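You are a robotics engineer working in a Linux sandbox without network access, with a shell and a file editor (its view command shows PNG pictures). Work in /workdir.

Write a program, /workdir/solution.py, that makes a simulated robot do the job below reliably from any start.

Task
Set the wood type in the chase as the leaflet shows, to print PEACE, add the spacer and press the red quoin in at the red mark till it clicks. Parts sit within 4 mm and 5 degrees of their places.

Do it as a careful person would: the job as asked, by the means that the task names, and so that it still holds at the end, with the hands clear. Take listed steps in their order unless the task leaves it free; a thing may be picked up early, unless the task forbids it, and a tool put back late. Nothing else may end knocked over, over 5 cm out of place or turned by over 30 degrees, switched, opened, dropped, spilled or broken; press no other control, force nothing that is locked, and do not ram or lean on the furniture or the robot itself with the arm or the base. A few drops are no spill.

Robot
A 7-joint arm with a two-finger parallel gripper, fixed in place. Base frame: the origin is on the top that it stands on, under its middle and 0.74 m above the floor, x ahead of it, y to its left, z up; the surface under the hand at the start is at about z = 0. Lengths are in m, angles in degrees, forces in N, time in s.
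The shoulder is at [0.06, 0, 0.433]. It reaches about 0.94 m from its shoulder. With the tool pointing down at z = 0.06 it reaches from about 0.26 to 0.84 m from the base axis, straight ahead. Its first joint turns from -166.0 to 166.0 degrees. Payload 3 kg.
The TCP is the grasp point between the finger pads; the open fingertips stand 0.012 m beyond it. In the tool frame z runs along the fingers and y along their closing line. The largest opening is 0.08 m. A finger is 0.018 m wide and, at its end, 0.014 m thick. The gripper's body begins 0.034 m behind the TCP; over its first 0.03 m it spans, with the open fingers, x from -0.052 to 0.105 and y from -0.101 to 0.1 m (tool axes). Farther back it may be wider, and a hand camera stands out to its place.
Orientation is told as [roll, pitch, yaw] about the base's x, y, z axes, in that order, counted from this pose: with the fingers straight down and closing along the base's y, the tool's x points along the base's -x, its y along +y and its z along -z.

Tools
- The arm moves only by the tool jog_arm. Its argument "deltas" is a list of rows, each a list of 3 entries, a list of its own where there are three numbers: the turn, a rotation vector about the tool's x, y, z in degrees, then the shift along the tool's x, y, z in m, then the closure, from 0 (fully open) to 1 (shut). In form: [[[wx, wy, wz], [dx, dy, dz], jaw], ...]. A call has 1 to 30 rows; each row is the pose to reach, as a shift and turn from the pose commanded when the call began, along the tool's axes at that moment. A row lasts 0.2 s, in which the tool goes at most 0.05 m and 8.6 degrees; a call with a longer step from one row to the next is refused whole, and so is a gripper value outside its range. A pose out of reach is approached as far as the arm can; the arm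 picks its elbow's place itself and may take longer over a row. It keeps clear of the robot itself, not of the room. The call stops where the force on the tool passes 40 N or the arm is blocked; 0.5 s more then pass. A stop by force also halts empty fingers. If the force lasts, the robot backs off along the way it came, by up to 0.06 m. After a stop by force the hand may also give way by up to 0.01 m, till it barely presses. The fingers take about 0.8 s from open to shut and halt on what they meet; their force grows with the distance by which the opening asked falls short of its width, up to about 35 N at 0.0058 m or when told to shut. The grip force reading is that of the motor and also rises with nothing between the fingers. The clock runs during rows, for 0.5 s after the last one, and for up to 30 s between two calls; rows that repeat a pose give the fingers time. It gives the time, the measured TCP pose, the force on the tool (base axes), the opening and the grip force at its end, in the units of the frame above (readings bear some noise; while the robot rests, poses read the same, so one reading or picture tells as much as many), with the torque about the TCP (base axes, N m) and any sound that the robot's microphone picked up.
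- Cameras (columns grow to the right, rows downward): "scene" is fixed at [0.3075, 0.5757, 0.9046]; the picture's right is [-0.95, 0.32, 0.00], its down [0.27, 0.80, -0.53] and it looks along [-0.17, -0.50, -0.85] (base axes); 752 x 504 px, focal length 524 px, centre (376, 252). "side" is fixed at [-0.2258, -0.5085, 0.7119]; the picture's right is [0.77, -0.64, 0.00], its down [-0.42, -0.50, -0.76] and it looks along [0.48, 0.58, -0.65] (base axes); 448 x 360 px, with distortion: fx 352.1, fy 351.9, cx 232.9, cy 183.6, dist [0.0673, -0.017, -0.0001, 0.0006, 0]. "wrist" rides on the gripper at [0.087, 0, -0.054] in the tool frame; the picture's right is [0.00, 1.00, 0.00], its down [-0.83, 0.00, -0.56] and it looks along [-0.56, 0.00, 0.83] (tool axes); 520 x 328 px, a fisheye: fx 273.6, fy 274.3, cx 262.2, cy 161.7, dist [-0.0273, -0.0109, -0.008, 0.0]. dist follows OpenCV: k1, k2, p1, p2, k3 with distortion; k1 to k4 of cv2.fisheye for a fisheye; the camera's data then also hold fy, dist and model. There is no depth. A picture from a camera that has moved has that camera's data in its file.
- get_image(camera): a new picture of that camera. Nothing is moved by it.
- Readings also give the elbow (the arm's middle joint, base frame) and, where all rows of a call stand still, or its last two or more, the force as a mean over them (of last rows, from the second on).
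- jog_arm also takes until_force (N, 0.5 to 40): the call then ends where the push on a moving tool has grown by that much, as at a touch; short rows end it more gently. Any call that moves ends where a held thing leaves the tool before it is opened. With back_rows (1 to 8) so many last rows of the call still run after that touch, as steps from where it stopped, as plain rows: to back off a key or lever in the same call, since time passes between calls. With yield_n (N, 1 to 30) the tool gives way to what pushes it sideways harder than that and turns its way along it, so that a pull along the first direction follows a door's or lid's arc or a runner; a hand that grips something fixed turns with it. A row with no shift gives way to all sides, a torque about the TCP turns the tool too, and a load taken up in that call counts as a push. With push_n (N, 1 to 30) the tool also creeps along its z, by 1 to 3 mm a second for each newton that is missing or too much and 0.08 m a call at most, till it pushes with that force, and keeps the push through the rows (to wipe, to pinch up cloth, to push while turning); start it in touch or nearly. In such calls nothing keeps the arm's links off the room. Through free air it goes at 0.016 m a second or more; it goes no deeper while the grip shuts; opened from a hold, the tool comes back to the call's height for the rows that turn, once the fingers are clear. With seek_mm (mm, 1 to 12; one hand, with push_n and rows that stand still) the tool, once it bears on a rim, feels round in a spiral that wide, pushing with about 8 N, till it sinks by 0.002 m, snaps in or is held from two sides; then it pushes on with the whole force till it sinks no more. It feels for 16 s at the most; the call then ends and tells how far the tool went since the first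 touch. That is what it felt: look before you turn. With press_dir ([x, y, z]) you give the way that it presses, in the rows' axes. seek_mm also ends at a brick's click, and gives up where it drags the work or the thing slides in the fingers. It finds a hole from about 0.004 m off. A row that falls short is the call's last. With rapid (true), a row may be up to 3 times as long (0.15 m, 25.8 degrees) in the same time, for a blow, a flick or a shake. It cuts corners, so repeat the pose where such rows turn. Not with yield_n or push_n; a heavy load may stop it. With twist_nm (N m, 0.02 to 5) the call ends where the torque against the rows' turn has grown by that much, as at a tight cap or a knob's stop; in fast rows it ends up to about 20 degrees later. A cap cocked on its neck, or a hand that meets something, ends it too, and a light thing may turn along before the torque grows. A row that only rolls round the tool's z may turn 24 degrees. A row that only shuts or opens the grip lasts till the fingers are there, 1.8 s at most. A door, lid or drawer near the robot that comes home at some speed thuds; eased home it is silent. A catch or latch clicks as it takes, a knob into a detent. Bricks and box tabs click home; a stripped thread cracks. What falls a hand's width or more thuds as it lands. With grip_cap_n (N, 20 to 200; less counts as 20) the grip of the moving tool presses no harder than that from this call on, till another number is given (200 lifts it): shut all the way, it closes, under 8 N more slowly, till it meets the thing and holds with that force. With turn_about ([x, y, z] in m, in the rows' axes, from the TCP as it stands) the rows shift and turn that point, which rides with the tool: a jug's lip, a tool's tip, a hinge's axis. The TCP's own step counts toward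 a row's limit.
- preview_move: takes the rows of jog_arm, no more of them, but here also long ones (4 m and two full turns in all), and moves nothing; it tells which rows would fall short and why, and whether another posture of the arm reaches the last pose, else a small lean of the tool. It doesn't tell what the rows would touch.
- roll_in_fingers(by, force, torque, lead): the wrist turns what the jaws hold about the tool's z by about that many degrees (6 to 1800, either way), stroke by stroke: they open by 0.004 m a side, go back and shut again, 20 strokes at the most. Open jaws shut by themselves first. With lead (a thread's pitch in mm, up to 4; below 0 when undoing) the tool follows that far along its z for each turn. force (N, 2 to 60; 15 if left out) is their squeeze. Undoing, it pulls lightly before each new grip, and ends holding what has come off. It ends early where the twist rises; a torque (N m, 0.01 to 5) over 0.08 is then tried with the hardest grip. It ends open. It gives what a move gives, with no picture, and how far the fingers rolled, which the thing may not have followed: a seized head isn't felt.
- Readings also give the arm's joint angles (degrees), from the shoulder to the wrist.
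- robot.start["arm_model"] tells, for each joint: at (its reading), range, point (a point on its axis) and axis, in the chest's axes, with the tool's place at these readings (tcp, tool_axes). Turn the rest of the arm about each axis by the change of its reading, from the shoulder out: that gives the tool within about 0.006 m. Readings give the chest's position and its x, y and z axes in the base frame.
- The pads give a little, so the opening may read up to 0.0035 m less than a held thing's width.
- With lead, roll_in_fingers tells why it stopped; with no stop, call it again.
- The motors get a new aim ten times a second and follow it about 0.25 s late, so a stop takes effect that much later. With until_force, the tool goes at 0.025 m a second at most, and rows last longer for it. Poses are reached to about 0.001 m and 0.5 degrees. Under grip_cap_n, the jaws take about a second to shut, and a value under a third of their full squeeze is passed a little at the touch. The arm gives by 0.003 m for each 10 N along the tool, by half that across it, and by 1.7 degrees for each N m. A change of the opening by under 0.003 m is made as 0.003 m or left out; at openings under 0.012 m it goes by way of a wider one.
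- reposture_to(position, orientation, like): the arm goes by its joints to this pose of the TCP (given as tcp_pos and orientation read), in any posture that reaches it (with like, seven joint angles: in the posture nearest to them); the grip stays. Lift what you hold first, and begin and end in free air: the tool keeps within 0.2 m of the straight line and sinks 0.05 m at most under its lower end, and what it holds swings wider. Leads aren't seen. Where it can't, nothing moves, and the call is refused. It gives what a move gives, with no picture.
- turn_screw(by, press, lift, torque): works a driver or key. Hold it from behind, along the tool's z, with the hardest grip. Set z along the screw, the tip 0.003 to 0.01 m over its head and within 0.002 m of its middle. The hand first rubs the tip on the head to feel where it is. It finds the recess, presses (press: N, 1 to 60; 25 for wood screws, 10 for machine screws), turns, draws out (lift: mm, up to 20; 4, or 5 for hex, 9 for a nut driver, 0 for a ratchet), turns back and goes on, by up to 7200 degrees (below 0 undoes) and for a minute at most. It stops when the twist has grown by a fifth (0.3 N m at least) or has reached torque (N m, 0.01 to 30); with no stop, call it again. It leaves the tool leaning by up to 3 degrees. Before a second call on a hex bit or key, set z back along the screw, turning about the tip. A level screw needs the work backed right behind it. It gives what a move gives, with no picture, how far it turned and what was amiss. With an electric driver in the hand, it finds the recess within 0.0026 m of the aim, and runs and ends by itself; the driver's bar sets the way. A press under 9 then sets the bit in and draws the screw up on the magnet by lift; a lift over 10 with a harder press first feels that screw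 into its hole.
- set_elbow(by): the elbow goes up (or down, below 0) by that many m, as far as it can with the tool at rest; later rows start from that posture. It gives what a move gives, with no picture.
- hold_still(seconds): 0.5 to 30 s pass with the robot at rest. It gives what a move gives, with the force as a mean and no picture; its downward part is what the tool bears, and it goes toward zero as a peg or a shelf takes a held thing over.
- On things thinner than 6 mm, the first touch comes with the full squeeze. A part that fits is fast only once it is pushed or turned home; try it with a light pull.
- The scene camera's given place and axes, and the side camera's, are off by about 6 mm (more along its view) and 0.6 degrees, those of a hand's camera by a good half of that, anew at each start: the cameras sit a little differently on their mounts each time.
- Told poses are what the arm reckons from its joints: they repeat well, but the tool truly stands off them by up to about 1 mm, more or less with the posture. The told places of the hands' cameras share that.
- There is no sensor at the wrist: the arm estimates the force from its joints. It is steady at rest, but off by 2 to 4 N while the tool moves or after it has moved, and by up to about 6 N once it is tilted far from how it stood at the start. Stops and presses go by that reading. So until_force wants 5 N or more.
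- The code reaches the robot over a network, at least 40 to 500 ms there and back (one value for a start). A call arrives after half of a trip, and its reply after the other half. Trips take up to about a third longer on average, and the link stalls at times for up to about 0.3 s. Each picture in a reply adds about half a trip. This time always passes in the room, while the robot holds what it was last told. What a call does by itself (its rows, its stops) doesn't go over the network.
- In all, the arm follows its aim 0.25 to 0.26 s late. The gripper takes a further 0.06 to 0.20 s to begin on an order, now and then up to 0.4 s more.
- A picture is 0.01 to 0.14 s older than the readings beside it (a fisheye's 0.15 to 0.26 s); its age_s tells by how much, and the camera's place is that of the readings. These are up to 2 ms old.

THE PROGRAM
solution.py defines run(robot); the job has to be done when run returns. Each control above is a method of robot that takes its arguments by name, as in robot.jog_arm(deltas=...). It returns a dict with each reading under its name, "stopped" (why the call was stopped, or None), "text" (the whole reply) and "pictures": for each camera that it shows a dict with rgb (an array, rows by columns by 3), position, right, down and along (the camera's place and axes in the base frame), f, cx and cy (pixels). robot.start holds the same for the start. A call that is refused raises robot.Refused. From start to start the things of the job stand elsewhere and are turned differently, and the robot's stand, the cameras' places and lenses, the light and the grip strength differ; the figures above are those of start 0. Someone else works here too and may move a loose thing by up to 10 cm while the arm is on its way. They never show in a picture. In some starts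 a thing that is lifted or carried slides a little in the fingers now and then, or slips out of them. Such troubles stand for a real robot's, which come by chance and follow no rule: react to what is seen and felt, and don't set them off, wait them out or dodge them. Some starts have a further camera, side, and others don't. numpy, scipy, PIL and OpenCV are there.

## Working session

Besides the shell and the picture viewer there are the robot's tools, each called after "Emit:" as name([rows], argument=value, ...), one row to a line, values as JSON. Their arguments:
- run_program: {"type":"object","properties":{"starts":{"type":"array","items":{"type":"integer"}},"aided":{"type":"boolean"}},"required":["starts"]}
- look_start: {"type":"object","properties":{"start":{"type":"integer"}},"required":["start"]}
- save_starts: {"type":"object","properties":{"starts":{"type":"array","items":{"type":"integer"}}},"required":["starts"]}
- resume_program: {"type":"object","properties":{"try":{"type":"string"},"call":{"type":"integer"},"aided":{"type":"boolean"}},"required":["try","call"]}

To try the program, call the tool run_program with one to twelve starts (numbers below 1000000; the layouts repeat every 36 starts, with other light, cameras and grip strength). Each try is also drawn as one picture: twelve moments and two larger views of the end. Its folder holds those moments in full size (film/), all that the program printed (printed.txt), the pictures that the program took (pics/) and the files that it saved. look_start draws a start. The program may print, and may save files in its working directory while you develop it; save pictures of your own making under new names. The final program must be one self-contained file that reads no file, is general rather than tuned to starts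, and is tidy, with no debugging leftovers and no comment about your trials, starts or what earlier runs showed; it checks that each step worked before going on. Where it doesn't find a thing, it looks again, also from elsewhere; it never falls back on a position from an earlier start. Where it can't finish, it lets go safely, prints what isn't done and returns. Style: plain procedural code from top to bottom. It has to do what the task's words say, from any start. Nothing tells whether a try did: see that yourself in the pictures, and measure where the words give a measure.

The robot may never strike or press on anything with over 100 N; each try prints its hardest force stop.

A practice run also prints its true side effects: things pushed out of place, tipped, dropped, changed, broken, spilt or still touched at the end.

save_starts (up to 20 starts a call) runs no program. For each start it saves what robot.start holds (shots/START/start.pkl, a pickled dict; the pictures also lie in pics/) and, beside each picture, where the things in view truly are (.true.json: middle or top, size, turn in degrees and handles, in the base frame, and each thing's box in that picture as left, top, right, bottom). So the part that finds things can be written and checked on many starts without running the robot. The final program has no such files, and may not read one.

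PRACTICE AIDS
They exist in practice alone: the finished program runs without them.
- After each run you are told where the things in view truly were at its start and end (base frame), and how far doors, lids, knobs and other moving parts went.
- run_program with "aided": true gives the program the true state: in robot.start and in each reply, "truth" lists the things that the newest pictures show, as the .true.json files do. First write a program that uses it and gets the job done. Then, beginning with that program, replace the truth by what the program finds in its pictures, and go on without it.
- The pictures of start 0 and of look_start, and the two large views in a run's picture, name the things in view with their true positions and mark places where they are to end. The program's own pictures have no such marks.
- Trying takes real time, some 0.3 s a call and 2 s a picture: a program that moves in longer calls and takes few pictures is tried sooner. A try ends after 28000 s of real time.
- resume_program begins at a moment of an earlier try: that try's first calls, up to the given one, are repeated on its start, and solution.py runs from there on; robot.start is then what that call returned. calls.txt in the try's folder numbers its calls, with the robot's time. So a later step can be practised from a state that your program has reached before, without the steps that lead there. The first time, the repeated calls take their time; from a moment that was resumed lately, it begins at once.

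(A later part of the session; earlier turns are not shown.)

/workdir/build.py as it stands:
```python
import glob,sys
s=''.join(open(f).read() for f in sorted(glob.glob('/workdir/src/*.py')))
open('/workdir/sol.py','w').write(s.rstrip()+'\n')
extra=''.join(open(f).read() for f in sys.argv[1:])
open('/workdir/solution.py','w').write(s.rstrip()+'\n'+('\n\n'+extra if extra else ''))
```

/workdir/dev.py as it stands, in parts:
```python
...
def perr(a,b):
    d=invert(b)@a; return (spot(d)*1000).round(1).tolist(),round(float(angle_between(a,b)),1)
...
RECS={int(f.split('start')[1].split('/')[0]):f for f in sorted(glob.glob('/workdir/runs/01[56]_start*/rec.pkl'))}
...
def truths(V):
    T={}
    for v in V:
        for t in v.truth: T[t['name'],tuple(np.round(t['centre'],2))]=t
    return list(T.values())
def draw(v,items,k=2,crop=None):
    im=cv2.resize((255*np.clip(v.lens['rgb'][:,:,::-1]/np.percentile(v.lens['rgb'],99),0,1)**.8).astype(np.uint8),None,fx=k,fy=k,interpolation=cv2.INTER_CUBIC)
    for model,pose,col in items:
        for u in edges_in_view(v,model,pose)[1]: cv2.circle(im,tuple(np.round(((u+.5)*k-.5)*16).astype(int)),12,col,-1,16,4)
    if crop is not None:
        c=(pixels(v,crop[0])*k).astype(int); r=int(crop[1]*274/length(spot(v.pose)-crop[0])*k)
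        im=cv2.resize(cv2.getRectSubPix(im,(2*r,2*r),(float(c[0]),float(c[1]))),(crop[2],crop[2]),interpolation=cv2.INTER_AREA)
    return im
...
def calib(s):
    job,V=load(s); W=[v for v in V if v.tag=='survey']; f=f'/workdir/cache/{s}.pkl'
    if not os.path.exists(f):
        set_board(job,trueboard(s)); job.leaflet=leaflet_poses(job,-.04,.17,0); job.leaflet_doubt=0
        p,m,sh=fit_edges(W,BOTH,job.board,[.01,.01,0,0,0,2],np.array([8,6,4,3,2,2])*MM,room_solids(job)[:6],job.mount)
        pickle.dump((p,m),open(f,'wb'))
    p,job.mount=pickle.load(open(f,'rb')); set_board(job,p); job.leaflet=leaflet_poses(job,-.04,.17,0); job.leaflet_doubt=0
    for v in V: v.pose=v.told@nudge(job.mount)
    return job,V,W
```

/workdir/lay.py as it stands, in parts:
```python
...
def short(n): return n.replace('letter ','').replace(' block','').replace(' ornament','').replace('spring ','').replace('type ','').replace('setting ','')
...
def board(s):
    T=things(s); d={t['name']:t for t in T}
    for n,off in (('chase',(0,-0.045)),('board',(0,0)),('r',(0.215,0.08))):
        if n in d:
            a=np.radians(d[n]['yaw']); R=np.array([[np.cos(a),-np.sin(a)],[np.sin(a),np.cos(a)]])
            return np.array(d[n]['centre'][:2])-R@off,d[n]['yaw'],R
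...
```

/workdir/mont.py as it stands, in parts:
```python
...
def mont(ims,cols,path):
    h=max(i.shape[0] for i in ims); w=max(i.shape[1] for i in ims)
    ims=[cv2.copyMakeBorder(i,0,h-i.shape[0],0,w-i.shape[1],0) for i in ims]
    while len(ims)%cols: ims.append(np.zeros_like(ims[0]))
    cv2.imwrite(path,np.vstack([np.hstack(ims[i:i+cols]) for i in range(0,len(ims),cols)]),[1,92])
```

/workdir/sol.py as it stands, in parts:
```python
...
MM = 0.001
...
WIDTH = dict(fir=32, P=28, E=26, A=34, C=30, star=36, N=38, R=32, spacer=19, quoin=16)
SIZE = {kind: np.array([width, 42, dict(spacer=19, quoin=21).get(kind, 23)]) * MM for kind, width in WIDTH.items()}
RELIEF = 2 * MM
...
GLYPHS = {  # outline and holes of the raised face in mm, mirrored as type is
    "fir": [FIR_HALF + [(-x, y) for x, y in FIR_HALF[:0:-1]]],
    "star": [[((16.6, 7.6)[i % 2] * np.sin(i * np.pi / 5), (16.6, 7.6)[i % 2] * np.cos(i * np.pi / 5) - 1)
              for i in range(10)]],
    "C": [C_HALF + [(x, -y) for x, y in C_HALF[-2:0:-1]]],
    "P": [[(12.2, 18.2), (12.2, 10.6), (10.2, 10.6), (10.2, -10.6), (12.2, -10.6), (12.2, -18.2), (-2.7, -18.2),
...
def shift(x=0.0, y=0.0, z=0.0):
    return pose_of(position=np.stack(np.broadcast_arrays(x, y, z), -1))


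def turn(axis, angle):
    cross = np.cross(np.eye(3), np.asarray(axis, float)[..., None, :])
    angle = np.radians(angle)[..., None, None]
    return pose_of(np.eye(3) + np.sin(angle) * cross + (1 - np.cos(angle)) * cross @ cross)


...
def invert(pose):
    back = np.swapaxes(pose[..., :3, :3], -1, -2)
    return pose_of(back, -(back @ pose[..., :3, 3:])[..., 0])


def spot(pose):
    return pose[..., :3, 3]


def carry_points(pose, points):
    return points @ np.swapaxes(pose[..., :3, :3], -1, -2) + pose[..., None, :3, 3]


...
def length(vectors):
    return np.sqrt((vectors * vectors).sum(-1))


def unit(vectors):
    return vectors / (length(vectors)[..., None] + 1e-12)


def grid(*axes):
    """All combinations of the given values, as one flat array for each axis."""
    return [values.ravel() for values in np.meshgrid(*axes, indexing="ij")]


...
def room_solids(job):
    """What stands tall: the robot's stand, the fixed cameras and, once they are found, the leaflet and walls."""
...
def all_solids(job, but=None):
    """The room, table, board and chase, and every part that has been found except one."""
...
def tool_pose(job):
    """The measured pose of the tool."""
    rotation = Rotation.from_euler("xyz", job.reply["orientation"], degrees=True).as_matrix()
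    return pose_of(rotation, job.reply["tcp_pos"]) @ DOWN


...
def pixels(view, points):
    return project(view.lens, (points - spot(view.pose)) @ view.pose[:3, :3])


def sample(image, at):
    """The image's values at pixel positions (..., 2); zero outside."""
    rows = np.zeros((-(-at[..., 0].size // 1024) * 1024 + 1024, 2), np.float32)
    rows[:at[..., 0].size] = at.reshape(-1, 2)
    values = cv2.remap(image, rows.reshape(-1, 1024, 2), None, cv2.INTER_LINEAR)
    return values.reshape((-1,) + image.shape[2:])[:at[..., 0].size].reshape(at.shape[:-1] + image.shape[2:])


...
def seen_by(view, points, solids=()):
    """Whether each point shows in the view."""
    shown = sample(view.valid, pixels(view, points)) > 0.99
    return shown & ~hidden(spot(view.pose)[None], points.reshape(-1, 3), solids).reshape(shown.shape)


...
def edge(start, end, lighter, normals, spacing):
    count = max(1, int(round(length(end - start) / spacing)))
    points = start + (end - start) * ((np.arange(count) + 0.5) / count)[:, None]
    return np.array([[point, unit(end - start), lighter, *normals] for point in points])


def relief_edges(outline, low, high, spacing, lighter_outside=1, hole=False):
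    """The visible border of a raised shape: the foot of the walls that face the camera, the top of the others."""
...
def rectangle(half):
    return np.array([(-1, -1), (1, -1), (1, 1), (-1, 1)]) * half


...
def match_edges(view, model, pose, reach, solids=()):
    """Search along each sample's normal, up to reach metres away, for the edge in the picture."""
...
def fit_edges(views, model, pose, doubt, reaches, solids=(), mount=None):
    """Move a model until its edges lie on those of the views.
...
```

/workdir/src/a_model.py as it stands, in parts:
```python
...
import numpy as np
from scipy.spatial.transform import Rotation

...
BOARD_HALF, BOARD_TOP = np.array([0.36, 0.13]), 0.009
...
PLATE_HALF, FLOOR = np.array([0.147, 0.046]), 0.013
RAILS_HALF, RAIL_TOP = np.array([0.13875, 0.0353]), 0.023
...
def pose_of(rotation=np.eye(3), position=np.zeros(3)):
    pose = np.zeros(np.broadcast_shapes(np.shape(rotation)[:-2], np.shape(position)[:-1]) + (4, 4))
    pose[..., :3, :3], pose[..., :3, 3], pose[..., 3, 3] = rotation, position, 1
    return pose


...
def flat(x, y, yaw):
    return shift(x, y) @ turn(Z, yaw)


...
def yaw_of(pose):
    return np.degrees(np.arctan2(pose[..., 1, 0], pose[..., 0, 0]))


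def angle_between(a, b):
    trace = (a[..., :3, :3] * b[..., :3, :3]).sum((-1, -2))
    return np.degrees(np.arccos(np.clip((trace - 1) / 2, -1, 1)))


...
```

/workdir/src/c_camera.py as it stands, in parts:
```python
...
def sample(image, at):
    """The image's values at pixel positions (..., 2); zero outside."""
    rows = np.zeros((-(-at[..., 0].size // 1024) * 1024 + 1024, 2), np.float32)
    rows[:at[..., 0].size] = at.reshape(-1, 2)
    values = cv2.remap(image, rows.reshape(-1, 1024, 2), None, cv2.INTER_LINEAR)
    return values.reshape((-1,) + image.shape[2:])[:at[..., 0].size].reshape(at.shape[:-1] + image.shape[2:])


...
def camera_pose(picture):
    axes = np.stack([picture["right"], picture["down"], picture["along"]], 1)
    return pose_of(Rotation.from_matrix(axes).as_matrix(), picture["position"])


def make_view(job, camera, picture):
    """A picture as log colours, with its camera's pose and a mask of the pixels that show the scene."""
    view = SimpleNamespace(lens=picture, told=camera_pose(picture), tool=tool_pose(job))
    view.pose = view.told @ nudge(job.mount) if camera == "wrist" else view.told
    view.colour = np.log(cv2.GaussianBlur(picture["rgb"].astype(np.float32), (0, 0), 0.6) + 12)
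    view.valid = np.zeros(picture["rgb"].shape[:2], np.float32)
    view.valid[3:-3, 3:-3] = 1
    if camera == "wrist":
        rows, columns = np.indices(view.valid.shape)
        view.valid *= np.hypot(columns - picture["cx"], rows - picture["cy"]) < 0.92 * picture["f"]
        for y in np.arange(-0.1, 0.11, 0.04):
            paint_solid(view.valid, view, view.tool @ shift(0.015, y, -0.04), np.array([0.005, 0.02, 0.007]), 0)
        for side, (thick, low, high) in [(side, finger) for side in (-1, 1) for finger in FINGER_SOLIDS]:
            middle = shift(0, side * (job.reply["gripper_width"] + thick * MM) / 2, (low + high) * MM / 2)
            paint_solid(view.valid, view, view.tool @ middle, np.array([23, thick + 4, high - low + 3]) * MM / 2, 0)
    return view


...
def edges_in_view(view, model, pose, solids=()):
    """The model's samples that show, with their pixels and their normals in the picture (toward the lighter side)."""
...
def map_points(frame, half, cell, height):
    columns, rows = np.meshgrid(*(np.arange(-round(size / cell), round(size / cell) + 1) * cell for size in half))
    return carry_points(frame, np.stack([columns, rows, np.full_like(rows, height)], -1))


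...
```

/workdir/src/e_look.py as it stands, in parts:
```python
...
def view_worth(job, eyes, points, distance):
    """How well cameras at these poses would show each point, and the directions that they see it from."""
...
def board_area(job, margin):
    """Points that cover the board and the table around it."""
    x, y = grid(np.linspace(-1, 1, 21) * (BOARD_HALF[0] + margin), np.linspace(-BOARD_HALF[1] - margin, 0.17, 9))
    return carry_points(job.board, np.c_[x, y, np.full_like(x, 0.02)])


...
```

View /workdir/v/a.jpg

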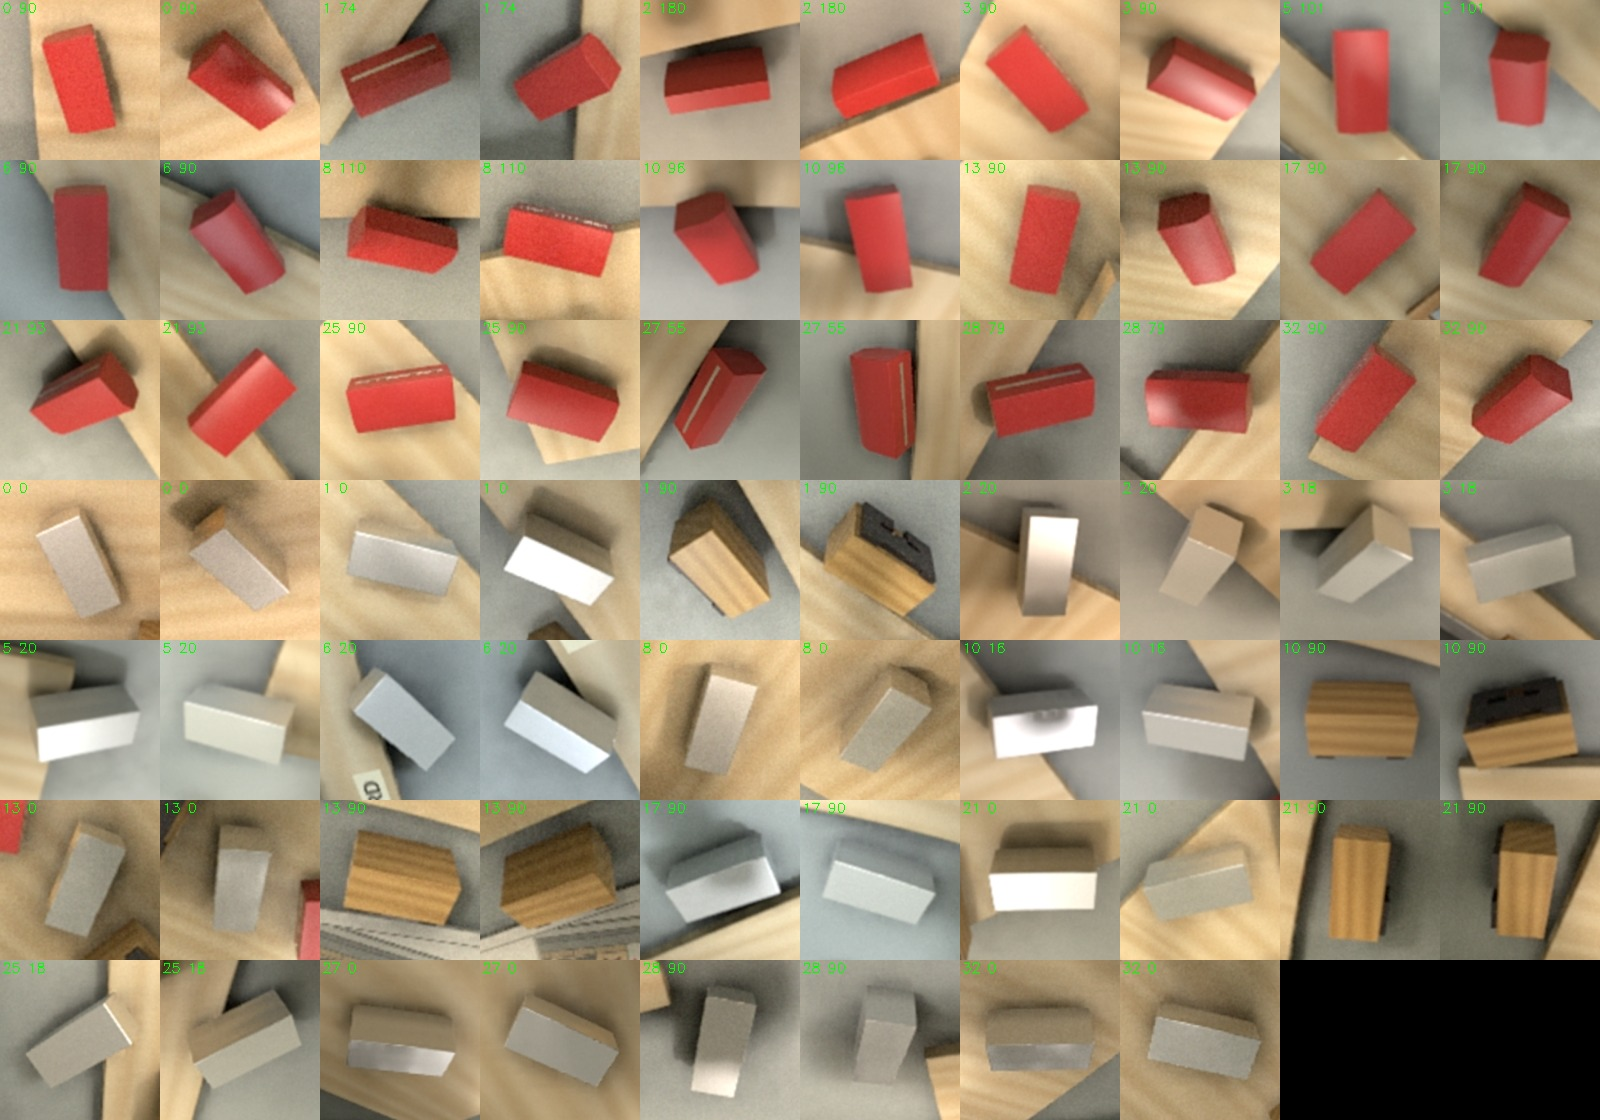

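```bash
cd /workdir && cat > src/d_parts.py <<'E'
# ---------------------------------------------------------------- models of the parts
QUOIN_SECTION = [(8, 10.5), (-8, 10.5), (-8, -3.5), (-5.3, -10.5), (5.3, -10.5), (8, -3.5)]  # x and z in mm
QUOIN_STRIP = np.array([1.2, 17]) * MM


def section_of(kind):
    """The outline of a part's body as seen along its y axis, counter-clockwise in x and z."""
    if kind == "quoin":
        return np.array(QUOIN_SECTION) * MM
    relief = RELIEF if kind in GLYPHS else 0
    return rectangle((SIZE[kind][[0, 2]] - [0, relief]) / 2) - [0, relief / 2]


def part_edges(kind, spacing):
    corners = np.insert(section_of(kind), 1, 0, axis=1)
    following, end = np.roll(corners, -1, 0), SIZE[kind] * Y / 2
    normals = unit(np.cross(Y, following - corners))
    edges = []
    for corner, next_corner, normal, before in zip(corners, following, normals, np.roll(normals, 1, 0)):
        for start, stop, other in ((corner - end, corner + end, before), (corner + end, next_corner + end, Y),
                                   (corner - end, next_corner - end, -Y)):
            pairs = [(-normal, other), (-other, normal)] + [(normal, other)] * bool(normal @ other < 0.7)
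            edges += [edge(start, stop, np.zeros(3), pair, spacing) for pair in pairs]
    top = SIZE[kind][2] / 2
    for i, outline in enumerate(GLYPHS.get(kind, [])):
        edges.append(relief_edges(np.array(outline) * MM, top - RELIEF, top, spacing, hole=i > 0))
    if kind == "quoin":
        edges.append(relief_edges(rectangle(QUOIN_STRIP), top, top, spacing, lighter_outside=-1))
    return np.concatenate(edges)


E
python3 build.py; cat > t0.py <<'E'
from dev import *
D=[]
for s in (0,3,6,13,17,25,32):
    job,V,W=calib(s); t=[t for t in truths(V) if t['name']=='quoin'][0]; C=[v for v in V if 'quoin' in v.tag]
    M=part_edges('quoin',2*MM); best=None
    for yaw in range(0,360,10):
        p=shift(*t['centre'][:2],.017)@turn(Z,yaw)@turn(Y,90)
        p,_,sh=fit_edges(C,M,p,[.0005,.003,.003,8,1,1],np.array([4,2,1,1])*MM)
        if best is None or sh>best[0]: best=sh,p
    D.append((C,best[1])); print(s,round(best[0],2),spot(best[1]).round(4),t['centre'])
def ev():
    M=part_edges('quoin',1*MM); r=[]
    for C,p in D:
        p,_,sh=fit_edges(C,M,p,[.002,.002,.002,3,3,3],np.array([1,1,.7])*MM)
        for v in C:
            pt,u,n,w,_,_=match_edges(v,M,p,1*MM); r+=list(np.minimum(np.abs(((pixels(v,carry_points(p,pt))-u)*n).sum(1)),1.5)**2)
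    return np.sqrt(np.mean(r)).round(3)
for k in (-1.5,-2.5,-3.5,-4.5,-5.5):
    row=[]
    for f in (4.5,5,5.5,6):
        sol.QUOIN_SECTION=[(8, 10.5), (-8, 10.5), (-8, k), (-f, -10.5), (f, -10.5), (8, k)]; row.append(ev())
    print(k,*row)
sol.QUOIN_SECTION=QUOIN_SECTION
mont([draw(v,[(part_edges('quoin',2*MM),p,(255,255,0))],4,(spot(p),.03,220)) for C,p in D for v in C],7,'v/a.jpg')
E
python3 t0.py
```

```text
0 0.71 [ 0.2737 -0.2503  0.0169] [0.274, -0.25, 0.017]
3 0.79 [0.2864 0.0602 0.0166] [0.286, 0.061, 0.017]
6 0.99 [ 0.4279 -0.1397  0.0169] [0.429, -0.14, 0.017]
13 0.89 [ 0.2885 -0.1123  0.0168] [0.289, -0.113, 0.017]
17 0.64 [0.2738 0.1881 0.0168] [0.273, 0.188, 0.017]
25 0.8 [ 0.4193 -0.1823  0.0161] [0.42, -0.182, 0.017]
32 0.85 [ 0.28   -0.0898  0.0169] [0.28, -0.091, 0.017]
-1.5 0.665 0.638 0.676 0.716
-2.5 0.648 0.635 0.67 0.716
-3.5 0.638 0.63 0.673 0.714
-4.5 0.634 0.624 0.672 0.713
-5.5 0.64 0.636 0.678 0.724
```

View /workdir/v/a.jpg

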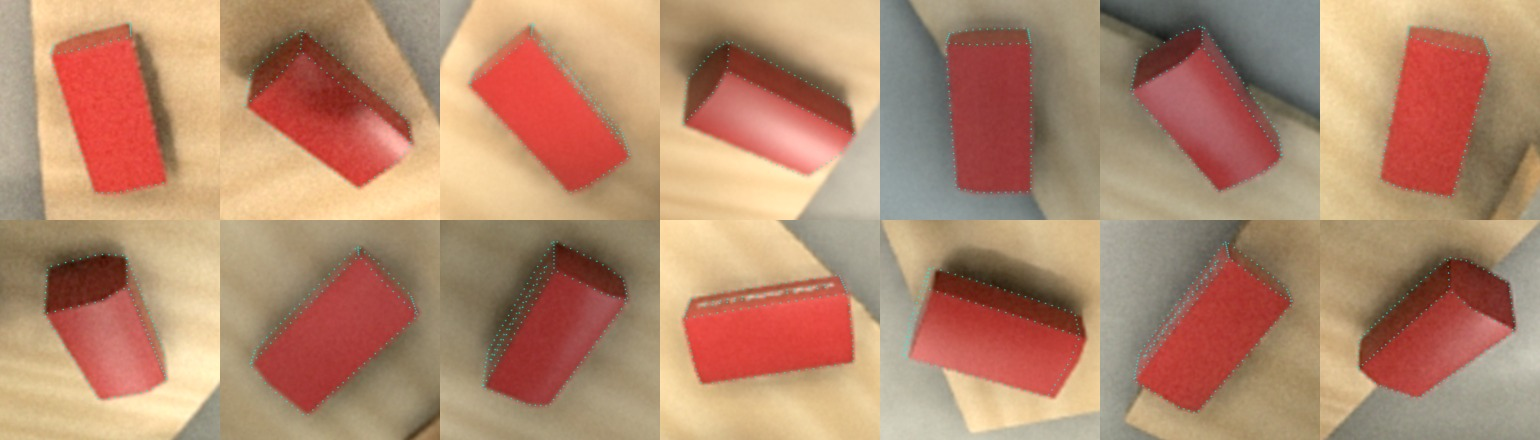

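```bash
cd /workdir && sed -i 's/^for k in (-1.5.*/for k in (10.5,10,9.75,9.5,9):/; s/sol.QUOIN_SECTION=\[(8, 10.5), (-8, 10.5), (-8, k), (-f, -10.5), (f, -10.5), (8, k)\]/sol.QUOIN_SECTION=[(8,k),(-8,k),(-8,f),(-5,-10.5),(5,-10.5),(8,f)]/; s/for f in (4.5,5,5.5,6)/for f in (-3.5,-4.5,-5.5)/; /^mont/d' t0.py && python3 t0.py | tail -5; cat > t1.py <<'E'
from dev import *
KIND={k.lower():k for k in WIDTH}
D=[]; S={}
for s in sorted(RECS):
    job,V,W=calib(s)
    for t in truths(V):
        k=KIND.get(t['name'])
        if not k or t['tilt']>0: continue
        C=[v for v in V if lay.short(v.tag)==t['name'] and length(spot(v.pose)-t['centre'])<.2]
        if not C: continue
        M=part_edges(k,2*MM); p0=shift(*t['centre'][:2],(.009 if t['centre'][2]>.016 else 0)+SIZE[k][2]/2)@turn(Z,t['yaw'])
        p,_,sh=fit_edges(C,M,p0,[.003,.003,0,0,0,3],np.array([2,1,1])*MM); D.append((k,C,p,sh,perr(p,p0)))
print(np.std([d[4][0] for d in D],0),np.mean([d[4][1] for d in D]))
# signed offsets by edge group
G={}
for k,C,p,sh,e in D:
    M=part_edges(k,1*MM)
    for v in C:
        pt,u,n,w,_,_=match_edges(v,M,p,1*MM)
        mm=length(spot(v.pose)-spot(p))/274*1000
        out=pixels(v,carry_points(p,pt*[1.01,1.01,1]))-pixels(v,carry_points(p,pt)); up=pixels(v,carry_points(p,pt+[0,0,1e-4]))-pixels(v,carry_points(p,pt))
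        r=((u-pixels(v,carry_points(p,pt)))*n).sum(1)*mm
        onbox=(np.abs(np.abs(pt[:,0])-SIZE[k][0]/2)<1e-5)|(np.abs(np.abs(pt[:,1])-.021)<1e-5)
        for i in range(len(pt)):
            key=('spacer' if k=='spacer' else 'blk','box' if onbox[i] else 'glyph',round(pt[i,2]*1000,1) if round(pt[i,2]*1000,1) in(-11.5,9.5,11.5,-9.5) else 'v')
            G.setdefault(key,[]).append((r[i]*np.sign(out[i]@n[i]),r[i]*np.sign(up[i]@n[i])))
for k,v in sorted(G.items(),key=str): print(k,len(v),'out,up mm',np.median(v,0).round(2),np.median(np.abs(v)).round(2))
def add(n,v,pts,ref):
    pts=pts[seen_by(v,pts)]
    if len(pts): c=sample(v.colour,pixels(v,pts)); c=np.median(c,0)-ref; S.setdefault(n,[]).append([c[0]-c[1],c[1]-c[2],c[1]])
for s in sorted(RECS):
    job,V,W=calib(s)
    for v in V:
        x,y=grid(np.linspace(-.34,.34,35),np.linspace(-.12,.12,13)); B=carry_points(job.board,np.c_[x,y,x*0+.009])[(np.abs(x)>.16)|(y>.02)]
        B=B[seen_by(v,B,room_solids(job))]
        if len(B)<10: continue
        ref=np.median(sample(v.colour,pixels(v,B)),0); S.setdefault('ref',[]).append([ref[0]-ref[1],ref[1]-ref[2],ref[1]])
        for t in v.truth:
            k=KIND.get(t['name'])
            if not k or length(spot(v.pose)-t['centre'])>.35: continue
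            if k=='quoin': add('quoin',v,np.array([t['centre']]),ref); continue
            if t['tilt']>0: continue
            p=shift(*t['centre'])@turn(Z,t['yaw']); h=SIZE[k]/2
            e=unit(spot(invert(p)@v.pose)); side=np.array([np.sign(e[0])*h[0],0,0]) if abs(e[0])>abs(e[1]) else np.array([0,np.sign(e[1])*h[1],0])
            if max(abs(e[:2]))>.4: add('side '+('spacer' if k=='spacer' else 'wood'),v,carry_points(p,side[None]),ref)
            pt=dict(P=(6,0),E=(5,0),A=(8,-3),C=(7,0),R=(6,0),N=(-11,0)).get(k,(0,0)); add('top '+(k if k in('fir','star','spacer') else 'ink'),v,carry_points(p,np.array([[pt[0]*MM,pt[1]*MM,h[2]]])),ref)
            if k in('fir','star'): add('shoulder',v,carry_points(p,np.array([[.012,.016,.0095],[-.012,.016,.0095]])),ref)
        for q in ((-.4,0),(.4,0),(.2,-.17),(0,.15)):
            P=carry_points(job.board,np.array([[*q,0]]))
            if seen_by(v,P,room_solids(job))[0]: add('table',v,P,ref)
for k,v in S.items(): print(k,len(v),*[np.percentile(np.array(v)[:,i],[2,15,50,85,98]).round(2) for i in range(3)])
E
python3 t1.py
```

```text
10.5 0.63 0.624 0.636
10 0.615 0.614 0.618
9.75 0.668 0.674 0.681
9.5 0.717 0.71 0.709
9 0.8 0.797 0.796
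[0.6055821  0.72099228 0.        ] 0.31956521739130433
('blk', 'box', 'v') 1983 out,up mm [-0.06  0.05] 0.17
('blk', 'box', np.float64(-11.5)) 2136 out,up mm [-0.12  0.12] 0.19
('blk', 'box', np.float64(9.5)) 5396 out,up mm [-0.02 -0.12] 0.23
('blk', 'glyph', np.float64(11.5)) 2785 out,up mm [0.36 0.36] 0.4
('blk', 'glyph', np.float64(9.5)) 2450 out,up mm [ 0.15 -0.1 ] 0.22
('spacer', 'box', 'v') 600 out,up mm [ 0.   -0.02] 0.25
('spacer', 'box', np.float64(-9.5)) 662 out,up mm [-0.02  0.02] 0.17
('spacer', 'box', np.float64(9.5)) 1640 out,up mm [ 0.04 -0.12] 0.2
ref 291 [0.08 0.14 0.17 0.21 0.25] [0.21 0.27 0.33 0.36 0.38] [4.52 4.65 4.83 5.   5.14]
top star 72 [0.37 0.58 0.71 0.82 0.86] [-0.28 -0.27 -0.25 -0.23 -0.21] [-1.29 -1.12 -0.95 -0.74 -0.33]
shoulder 109 [0.04 0.09 0.11 0.14 0.15] [-0.02  0.09  0.18  0.21  0.24] [-0.51 -0.38 -0.21 -0.03  0.17]
top ink 334 [-0.12 -0.09 -0.07 -0.04 -0.02] [-0.28 -0.26 -0.23 -0.21 -0.16] [-1.33 -1.13 -0.91 -0.7  -0.33]
side wood 410 [0.09 0.12 0.16 0.18 0.22] [0.17 0.23 0.28 0.32 0.38] [-1.11 -0.95 -0.77 -0.54 -0.3 ]
top fir 29 [-0.69 -0.63 -0.55 -0.36 -0.34] [-0.1  -0.08  0.03  0.08  0.1 ] [-0.85 -0.69 -0.56 -0.27 -0.16]
table 473 [-0.18 -0.16 -0.15 -0.06  0.16] [-0.25 -0.23 -0.2  -0.13  0.25] [-1.12 -0.58 -0.17  0.06  0.25]
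side spacer 40 [-0.09 -0.03 -0.02  0.    0.04] [-0.16 -0.05 -0.03  0.    0.1 ] [-0.64 -0.46 -0.32 -0.12 -0.04]
top spacer 46 [-0.16 -0.15 -0.13 -0.12 -0.1 ] [-0.3  -0.25 -0.22 -0.2  -0.17] [-0.26 -0.14  0.02  0.27  0.52]
quoin 86 [0.37 0.54 0.8  0.97 1.05] [-0.28 -0.26 -0.23 -0.17 -0.06] [-1.43 -1.14 -0.89 -0.48 -0.27]
```

```bash
cd /workdir && sed -i 's/^QUOIN_SECTION = .*/QUOIN_SECTION = [(8, 10.2), (-8, 10.2), (-8, -4.5), (-5, -10.5), (5, -10.5), (8, -4.5)]  # x and z in mm/' src/d_parts.py && sed -i 's/^from scipy.spatial.transform import Rotation/from scipy.sparse import csr_matrix\nfrom scipy.spatial.transform import Rotation/' src/a_model.py && cat >> src/d_parts.py <<'E'
def part_patches(kind, spacing):
    """Samples of a part's faces: their points, their normals (as long as the area they stand for) and their hues."""
    body = dict(spacer=METAL, quoin=RED).get(kind, WOOD)
    half = np.array([SIZE[kind][0] / 2, SIZE[kind][1] / 2, section_of(kind)[:, 1].max()])
    patches = []
    for axis, side in [(axis, side) for axis in range(3) for side in (-1, 1)]:
        printed = kind in GLYPHS and (axis, side) == (2, 1)
        counts = np.ceil(2 * half / spacing * (2 if printed else 1)).astype(int)
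        ticks = [[side] if i == axis else (np.arange(counts[i]) * 2 + 1) / counts[i] - 1 for i in range(3)]
        points = np.stack(grid(*ticks), -1) * half
        normal = side * np.eye(3)[axis] * 4 * half.prod() / half[axis] / len(points)
        for point in points:
            inked = printed and sum(cv2.pointPolygonTest(np.float32(outline), point[:2] / MM, False) > 0
                                    for outline in GLYPHS[kind]) == 1
            hue = dict(fir=GREEN, star=RED).get(kind, INK) if inked else body
            patches.append([*(point + inked * RELIEF * Z), *normal, hue])
    return np.array(patches)


INK, RED, GREEN, WOOD, METAL = range(2, 7)  # channels of a cue image, after two for the edges' direction
EDGES = {kind: part_edges(kind, 2 * MM) for kind in SIZE}
ROUGH_EDGES = {kind: part_edges(kind, 5 * MM) for kind in SIZE}
PATCHES = {kind: part_patches(kind, 8 * MM) for kind in SIZE}
FACES = [np.eye(4), turn(X, 90), turn(X, -90), turn(Y, 90), turn(Y, -90), turn(Y, 180)]
RESTS = [(kind, shift(z=np.abs(face[2, :3]) @ SIZE[kind] / 2) @ face)
         for kind in SIZE for face in FACES[:2 if kind == "spacer" else 6]]
EDGE_COST, HUE_WEIGHT = 0.3, 0.15 / MM


def ramp(values, low, high):
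    return np.clip((values - low) / (high - low), 0, 1)


def cues_of(job, colour, valid, blur):
    """An image of cues: the edges' doubled direction, then how much each pixel speaks for or against each hue."""
    across, down = (cv2.Sobel(colour, -1, *order) / 8 for order in ((1, 0), (0, 1)))
    doubled = np.dstack([(down * down - across * across).sum(-1), -2 * (across * down).sum(-1)])
    power = length(doubled)
    crest = (power / (cv2.dilate(power, np.ones((3, 3))) + 1e-9)) ** 2
    edges = doubled * (crest / (power + 0.02 ** 2))[..., None]
    edges = cv2.GaussianBlur(edges, (0, 0), blur) * np.hypot(1, 1.5 * blur)
    red, green, blue = np.moveaxis(cv2.GaussianBlur(colour, (0, 0), 0.8) - job.board_colour, -1, 0)
    warm, rosy = (red + green) / 2 - blue, red - 1.5 * green + blue / 2
    reddish, greenish = ramp(rosy, 0.15, 0.35), ramp(-rosy, 0.12, 0.3)
    plain = 1 - reddish - greenish
    wood, grey, dark = plain * ramp(warm, 0, 0.15), plain * ramp(-warm, 0.02, 0.15), ramp(-green, 0.1, 0.6)
    metal = 0.5 + 0.1 * grey - 0.5 * np.maximum(1 - plain + wood, grey * ramp(-green, 0.6, 1))
    hues = np.dstack([grey * (0.3 + 0.7 * dark), reddish, greenish, wood, metal]) - 0.5
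    return (np.dstack([edges / np.maximum(length(edges), 1)[..., None], hues]) * valid[..., None]).astype(np.float32)


def doubled_direction(vectors):
    x, y = np.moveaxis(unit(vectors), -1, 0)
    return np.stack([x * x - y * y, 2 * x * y], -1)


def agreement(job, views, kind, pose, solids=()):
    """How well the views bear out a part at a pose: as a sum over its edges and faces, and as a share of the best."""
    total, best, weights = 0, 1e-9, 1e-9
    for view in views:
        if view.cues is None:
            view.cues = cues_of(job, view.colour, view.valid, 0.7)
        eye = spot(invert(pose) @ view.pose)
        model, at, normals = edges_in_view(view, EDGES[kind], pose, solids)
        lengths = 2 * MM * length(np.cross(model[:, 1], unit(eye)))
        support = -(sample(view.cues, at)[:, :2] * doubled_direction(normals)).sum(1)
        points = carry_points(pose, PATCHES[kind][:, :3])
        areas = np.maximum(PATCHES[kind][:, 3:6] @ unit(eye), 0) * seen_by(view, points, solids) * HUE_WEIGHT
        hues = sample(view.cues, pixels(view, points))[np.arange(len(points)), PATCHES[kind][:, 6].astype(int)]
        weight = length(eye) ** -2
        total += weight * (lengths @ (support - EDGE_COST) + areas @ hues)
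        best += weight * (lengths.sum() * (1 - EDGE_COST) + areas.sum() * (0.1 if kind == "spacer" else 0.5))
        weights += weight
    return total / weights, total / best


# ---------------------------------------------------------------- finding parts
def lowest(kind, poses):
    return poses[..., 2, 3] - np.abs(poses[..., 2, :3]) @ SIZE[kind] / 2


def beyond_board(job, points):
    """How far points lie outside the board's outline (below 0: inside), along the board's x and y."""
    return np.abs(carry_points(invert(job.board), points)[..., :2]) - BOARD_HALF


def supports_at(job, point):
    """Frames under a point whose z = 0 plane a part may lie on: board, table, slopes over an edge, the chase."""
    beyond = beyond_board(job, point[None])[0]
    on_chase = (np.abs(carry_points(invert(job.chase), point[None])[0, :2]) - RAILS_HALF).max()
    heights = [BOARD_TOP] * bool(beyond.max() < 0.012 and on_chase > 0) + [0] * bool(beyond.max() > 0)
    heights += [FLOOR, RAIL_TOP] * bool(on_chase < 0.01)
    frames = [shift(*point[:2], height) @ turn(Z, yaw_of(job.board)) for height in heights]
    if -0.012 < beyond.max() < 0.035:
        out = job.board[:3, beyond.argmax()] * np.sign(job.board[:3, beyond.argmax()] @ (point - spot(job.board)))
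        rim = shift(*(point - out * beyond.max())[:2], BOARD_TOP) @ turn(Z, np.degrees(np.arctan2(out[1], out[0])))
        frames += [rim @ turn(Y, slope) @ shift(beyond.max() - 0.002) for slope in (15, 25)]
    return frames


def rest_scores(job, view, support, rests, yaws, steps, cell):
    """One view's rough agreement with each rest (kind and face) at each yaw and each step on a support."""
    level, reach = 0.016, 22
    at = pixels(view, map_points(support, np.full(2, (reach + steps) * cell), cell / 2, level))
    cues = cues_of(job, sample(view.colour, at), sample(view.valid, at) > 0.99, 1.3)[::2, ::2]
    windows = np.lib.stride_tricks.sliding_window_view(cues, (2 * steps + 1,) * 2, (0, 1))
    windows = windows.reshape(-1, (2 * steps + 1) ** 2)
    eye = spot(invert(support) @ view.pose)

    def on_map(points):
        return eye[:2] + (points[..., :2] - eye[:2]) * (eye[2] - level) / (eye[2] - points[..., 2:])

    def cells(points):
        x, y = np.moveaxis(np.clip(np.rint(on_map(points) / cell).astype(int) + reach, 0, 2 * reach), -1, 0)
        return (y * (2 * reach + 1) + x) * cues.shape[2]

    scores = []
    for kind, rest in rests:
        poses, model, patches = turn(Z, yaws) @ rest, ROUGH_EDGES[kind], PATCHES[kind]
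        sight = unit(spot(invert(poses) @ pose_of(position=eye)))
        row, index = np.nonzero((sight @ model[:, 3].T > 0) & (sight @ model[:, 4].T > 0.05))
        points, along = (np.einsum("nij,nj->ni", poses[row, :3, :3], model[index, i]) for i in (0, 1))
        points += spot(rest)
        lengths = 4.5 * MM * length(np.cross(along, unit(eye)))
        direction = doubled_direction(on_map(points + along * 1e-4) - on_map(points)) * lengths[:, None]
        areas = sight @ patches[:, 3:6].T * HUE_WEIGHT
        facing = np.nonzero(areas > 0)
        hue_cells = cells(carry_points(poses, patches[:, :3])[facing]) + patches[facing[1], 6].astype(int)
        entries = np.r_[direction[:, 0], direction[:, 1], areas[facing]].astype(np.float32)
        places = np.r_[row, row, facing[0]], np.r_[cells(points), cells(points) + 1, hue_cells]
        templates = csr_matrix((entries, places), (len(yaws), len(windows)))
        scores.append(templates @ windows - EDGE_COST * np.bincount(row, lengths, len(yaws))[:, None])
    return np.array(scores)


def refine_part(job, views, kind, pose, support, solids=()):
    """Fit a rough pose to the edges: flat on a level support, in all six ways on a slope."""
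    level = support[2, 2] > 0.999
    frame = pose_of(support[:3, :3], spot(pose))
    model = EDGES[kind] @ (invert(frame) @ pose)[:3, :3].T
    doubt = [4 * MM, 4 * MM, 0, 0, 0, 8] if level else [4 * MM, 4 * MM, 2 * MM, 3, 8, 8]
    return fit_edges(views, model, frame, doubt, np.array([3, 2, 1.2, 1]) * MM, solids)[0] @ invert(frame) @ pose


def plausible(job, kind, poses, support):
    """Whether parts at these poses could lie still on the support."""
    beyond = beyond_board(job, spot(poses)).max(-1)
    if support[2, 2] < 0.999:
        return (np.abs(lowest(kind, poses)) < 4 * MM) & (beyond > -2 * MM)
    return beyond > 6 * MM if support[2, 3] < MM else beyond < 4 * MM


def guesses_at(job, views, point, kinds, solids=()):
    """The likeliest kinds and poses of a part near a point, best first."""
    rests, yaws, steps, cell = [rest for rest in RESTS if rest[0] in kinds], np.arange(0, 360, 10), 7, 2 * MM
    y, x = grid(*[np.arange(-steps, steps + 1) * cell] * 2)
    weights = unit(np.array([1 / length(spot(view.pose) - point) for view in views])) ** 2
    rough = []
    for support in supports_at(job, point):
        scores = sum(weight * rest_scores(job, view, support, rests, yaws, steps, cell)
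                     for view, weight in zip(views, weights))
        for (kind, rest), score in zip(rests, scores):
            for _ in range(2):
                row, column = np.divmod(np.argsort(-score.ravel())[:60], len(x))
                poses = support @ flat(x[column], y[column], yaws[row]) @ rest
                for i in np.nonzero(plausible(job, kind, poses, support))[0][:1]:
                    rough.append((score[row[i], column[i]], kind, poses[i], support))
                score[np.abs((yaws - yaws[row[0]] + 180) % 360 - 180) < 45] = -1
    guesses = []
    for score, kind, pose, support in sorted(rough, key=lambda entry: -entry[0])[:12]:
        if score > 0.6 * max(entry[0] for entry in rough):
            pose = refine_part(job, views, kind, pose, support, solids)
            score, quality = agreement(job, views, kind, pose, solids)
            guesses.append(SimpleNamespace(kind=kind, pose=pose, score=score, quality=quality))
    return sorted(guesses, key=lambda guess: -guess.score)


E
python3 - <<'E'
s=open('/workdir/src/c_camera.py').read()
s=s.replace("told=camera_pose(picture), tool=tool_pose(job))","told=camera_pose(picture), tool=tool_pose(job), cues=None)")
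s=s.replace('''    rows = np.zeros((-(-at[..., 0].size // 1024) * 1024 + 1024, 2), np.float32)
    rows[:at[..., 0].size] = at.reshape(-1, 2)
    values = cv2.remap(image, rows.reshape(-1, 1024, 2), None, cv2.INTER_LINEAR)
    return values.reshape((-1,) + image.shape[2:])[:at[..., 0].size].reshape(at.shape[:-1] + image.shape[2:])''','''    count = at.size // 2
    rows = np.zeros((count // 256 + 1, 256, 2), np.float32)
    rows.reshape(-1, 2)[:count] = at.reshape(-1, 2)
    values = cv2.remap(image, rows, None, cv2.INTER_LINEAR).reshape((-1,) + image.shape[2:])
    return values[:count].reshape(at.shape[:-1] + image.shape[2:])''')
open('/workdir/src/c_camera.py','w').write(s)
s=open('/workdir/src/e_look.py').read()
s+='''def best_views(job, views, point, count):
    """The views that show a point best, from different sides."""
    worth, sight = view_worth(job, np.array([view.pose for view in views]), point[None], 0.1)
    worth, chosen = worth[:, 0] + [1e-3 * seen_by(view, point[None], room_solids(job))[0] for view in views], []
    while len(chosen) < count and worth.max() > 0:
        chosen.append(worth.argmax())
        worth *= 1 - np.exp(8 * (sight[:, 0] @ sight[chosen[-1], 0] - 1))
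        worth[chosen] = 0
    return [views[i] for i in chosen]


def board_colour(job, views):
    points = board_area(job, -0.01)
    points = points[(beyond_board(job, points).max(1) < -0.005)]
    return np.median(np.concatenate([sample(view.colour, pixels(view, points))[seen_by(view, points, all_solids(job))]
                                     for view in views]), 0).astype(np.float32)


'''
open('/workdir/src/e_look.py','w').write(s)
s=open('/workdir/dev.py').read()
s=s.replace("    return job,V,W\n","    job.board_colour=board_colour(job,W)\n    return job,V,W\n")
s+='''KIND={k.lower():k for k in WIDTH}
def tilt(p): return np.degrees(np.arccos(np.clip(p[2,2],-1,1)))
def judge(g,t):
    if g is None: return False,'none'
    d=length(spot(g.pose)-t['centre'])*1000; dt=tilt(g.pose)-t['tilt']; dy=(yaw_of(g.pose)-t['yaw']+180)%360-180
    if g.kind=='spacer': dy=(dy+90)%180-90; dt=0 if t['tilt']>45 else dt
    if g.kind=='quoin': dy=(dy+90)%180-90
    if t['tilt']>45: dy=0
    return g.kind==KIND[t['name']] and d<3 and abs(dt)<5 and abs(dy)<5, f"{g.kind} d{d:.1f} t{dt:.0f} y{dy:.0f} s{g.score*1000:.0f} q{g.quality:.2f}"
'''
open('/workdir/dev.py','w').write(s)
E
python3 build.py; cat > t1.py <<'E'
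from dev import *
rng=np.random.default_rng(0)
for s in map(int,sys.argv[1:]):
    job,V,W=calib(s); t0=time.time()
    for t in truths(W):
        if t['name'] not in KIND: continue
        pt=np.r_[t['centre'][:2]+rng.uniform(-.007,.007,2),.02]; vs=best_views(job,W,pt,3)
        G=guesses_at(job,vs,pt,list(SIZE),room_solids(job))
        ok,txt=judge(G[0] if G else None,t)
        rival=[g for g in G if g.kind!=G[0].kind or angle_between(g.pose,G[0].pose)>20 and g.kind!='spacer']
        print(s,'ok ' if ok else 'BAD',t['name'],t['tilt'],len(vs),txt,'|',judge(rival[0],t)[1] if rival else '')
    print(time.time()-t0)
E
export OMP_NUM_THREADS=1 OPENBLAS_NUM_THREADS=1; python3 t1.py 1 & python3 t1.py 13 > o13; wait; cat o13
```

```text
1 ok  spacer 0 3 spacer d1.2 t0 y-1 s35 q0.22 | 
1 ok  star 0 3 star d0.6 t0 y0 s161 q0.44 | 
1 ok  e 90 3 E d1.7 t0 y0 s126 q0.48 | E d1.4 t1 y0 s125 q0.47
1 ok  c 13 3 C d0.8 t2 y1 s103 q0.29 | C d2.4 t151 y1 s66 q0.25
1 ok  a 0 3 A d0.6 t0 y0 s125 q0.31 | R d0.9 t0 y-1 s61 q0.15
1 ok  e 0 3 E d1.5 t0 y-1 s27 q0.09 | 
1 ok  p 0 3 P d0.5 t0 y0 s112 q0.32 | E d0.6 t0 y-180 s58 q0.16
1 ok  fir 17 3 fir d0.5 t-1 y-0 s110 q0.34 | 
1 ok  quoin 74 3 quoin d1.5 t0 y0 s131 q0.55 | quoin d1.5 t0 y0 s131 q0.55
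1 ok  n 0 3 N d1.1 t0 y0 s116 q0.27 | N d1.0 t0 y-180 s110 q0.26
1 ok  r 0 3 R d0.8 t0 y-0 s92 q0.24 | R d1.0 t0 y180 s71 q0.18
8.250027656555176
13 ok  spacer 0 3 spacer d1.0 t0 y0 s26 q0.16 | 
13 ok  star 0 3 star d0.9 t0 y0 s171 q0.44 | 
13 BAD e 31 3 E d1.1 t125 y179 s79 q0.34 | E d1.1 t125 y-1 s79 q0.34
13 ok  c 18 3 C d0.4 t-1 y-1 s87 q0.28 | 
13 ok  a 15 3 A d1.1 t1 y-1 s104 q0.28 | R d1.3 t1 y-1 s83 q0.23
13 ok  e 23 3 E d1.5 t-0 y0 s92 q0.31 | E d3.8 t130 y179 s64 q0.33
13 BAD p 90 3 E d1.2 t0 y0 s131 q0.54 | E d1.2 t0 y0 s131 q0.54
13 ok  fir 19 3 fir d1.4 t-2 y1 s118 q0.35 | fir d3.5 t144 y0 s82 q0.31
13 ok  quoin 90 3 quoin d0.9 t0 y0 s120 q0.50 | quoin d0.9 t0 y0 s120 q0.50
13 ok  r 0 3 R d0.7 t0 y-0 s110 q0.28 | R d0.7 t0 y180 s81 q0.20
13 ok  n 0 3 N d0.8 t0 y0 s120 q0.27 | N d1.0 t0 y-179 s103 q0.24
9.916317224502563
```

```bash
cd /workdir && cat > t0.py <<'E'
from dev import *
rows=[]
for s,name in ((13,'e'),(0,'p'),(1,'n'),(28,'spacer'),(27,'spacer')):
    job,V,W=calib(s); t=[t for t in truths(W) if t['name']==name][0]; pt=np.array(t['centre'])
    for v in best_views(job,W,pt,2):
        c=cues_of(job,v.colour,v.valid,.7); u=pixels(v,pt).astype(int); r=36
        cr=lambda im:cv2.resize(cv2.getRectSubPix(np.clip(im,0,255).astype(np.uint8),(2*r,2*r),(float(u[0]),float(u[1]))),(180,180),interpolation=0)
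        hsv=np.dstack([(np.degrees(np.arctan2(c[...,1],c[...,0]))%360)/2,c[...,0]*0+255,length(c[...,:2])*255]).astype(np.uint8)
        rows+=[cr(v.lens['rgb'][:,:,::-1]*1.4),cr(cv2.cvtColor(hsv,cv2.COLOR_HSV2BGR)),cr(np.dstack([c[...,INK],c[...,METAL]*5,c[...,WOOD]])*255+127)]
mont(rows,6,'v/a.jpg')
E
python3 t0.py
```

```text
(no output)
```

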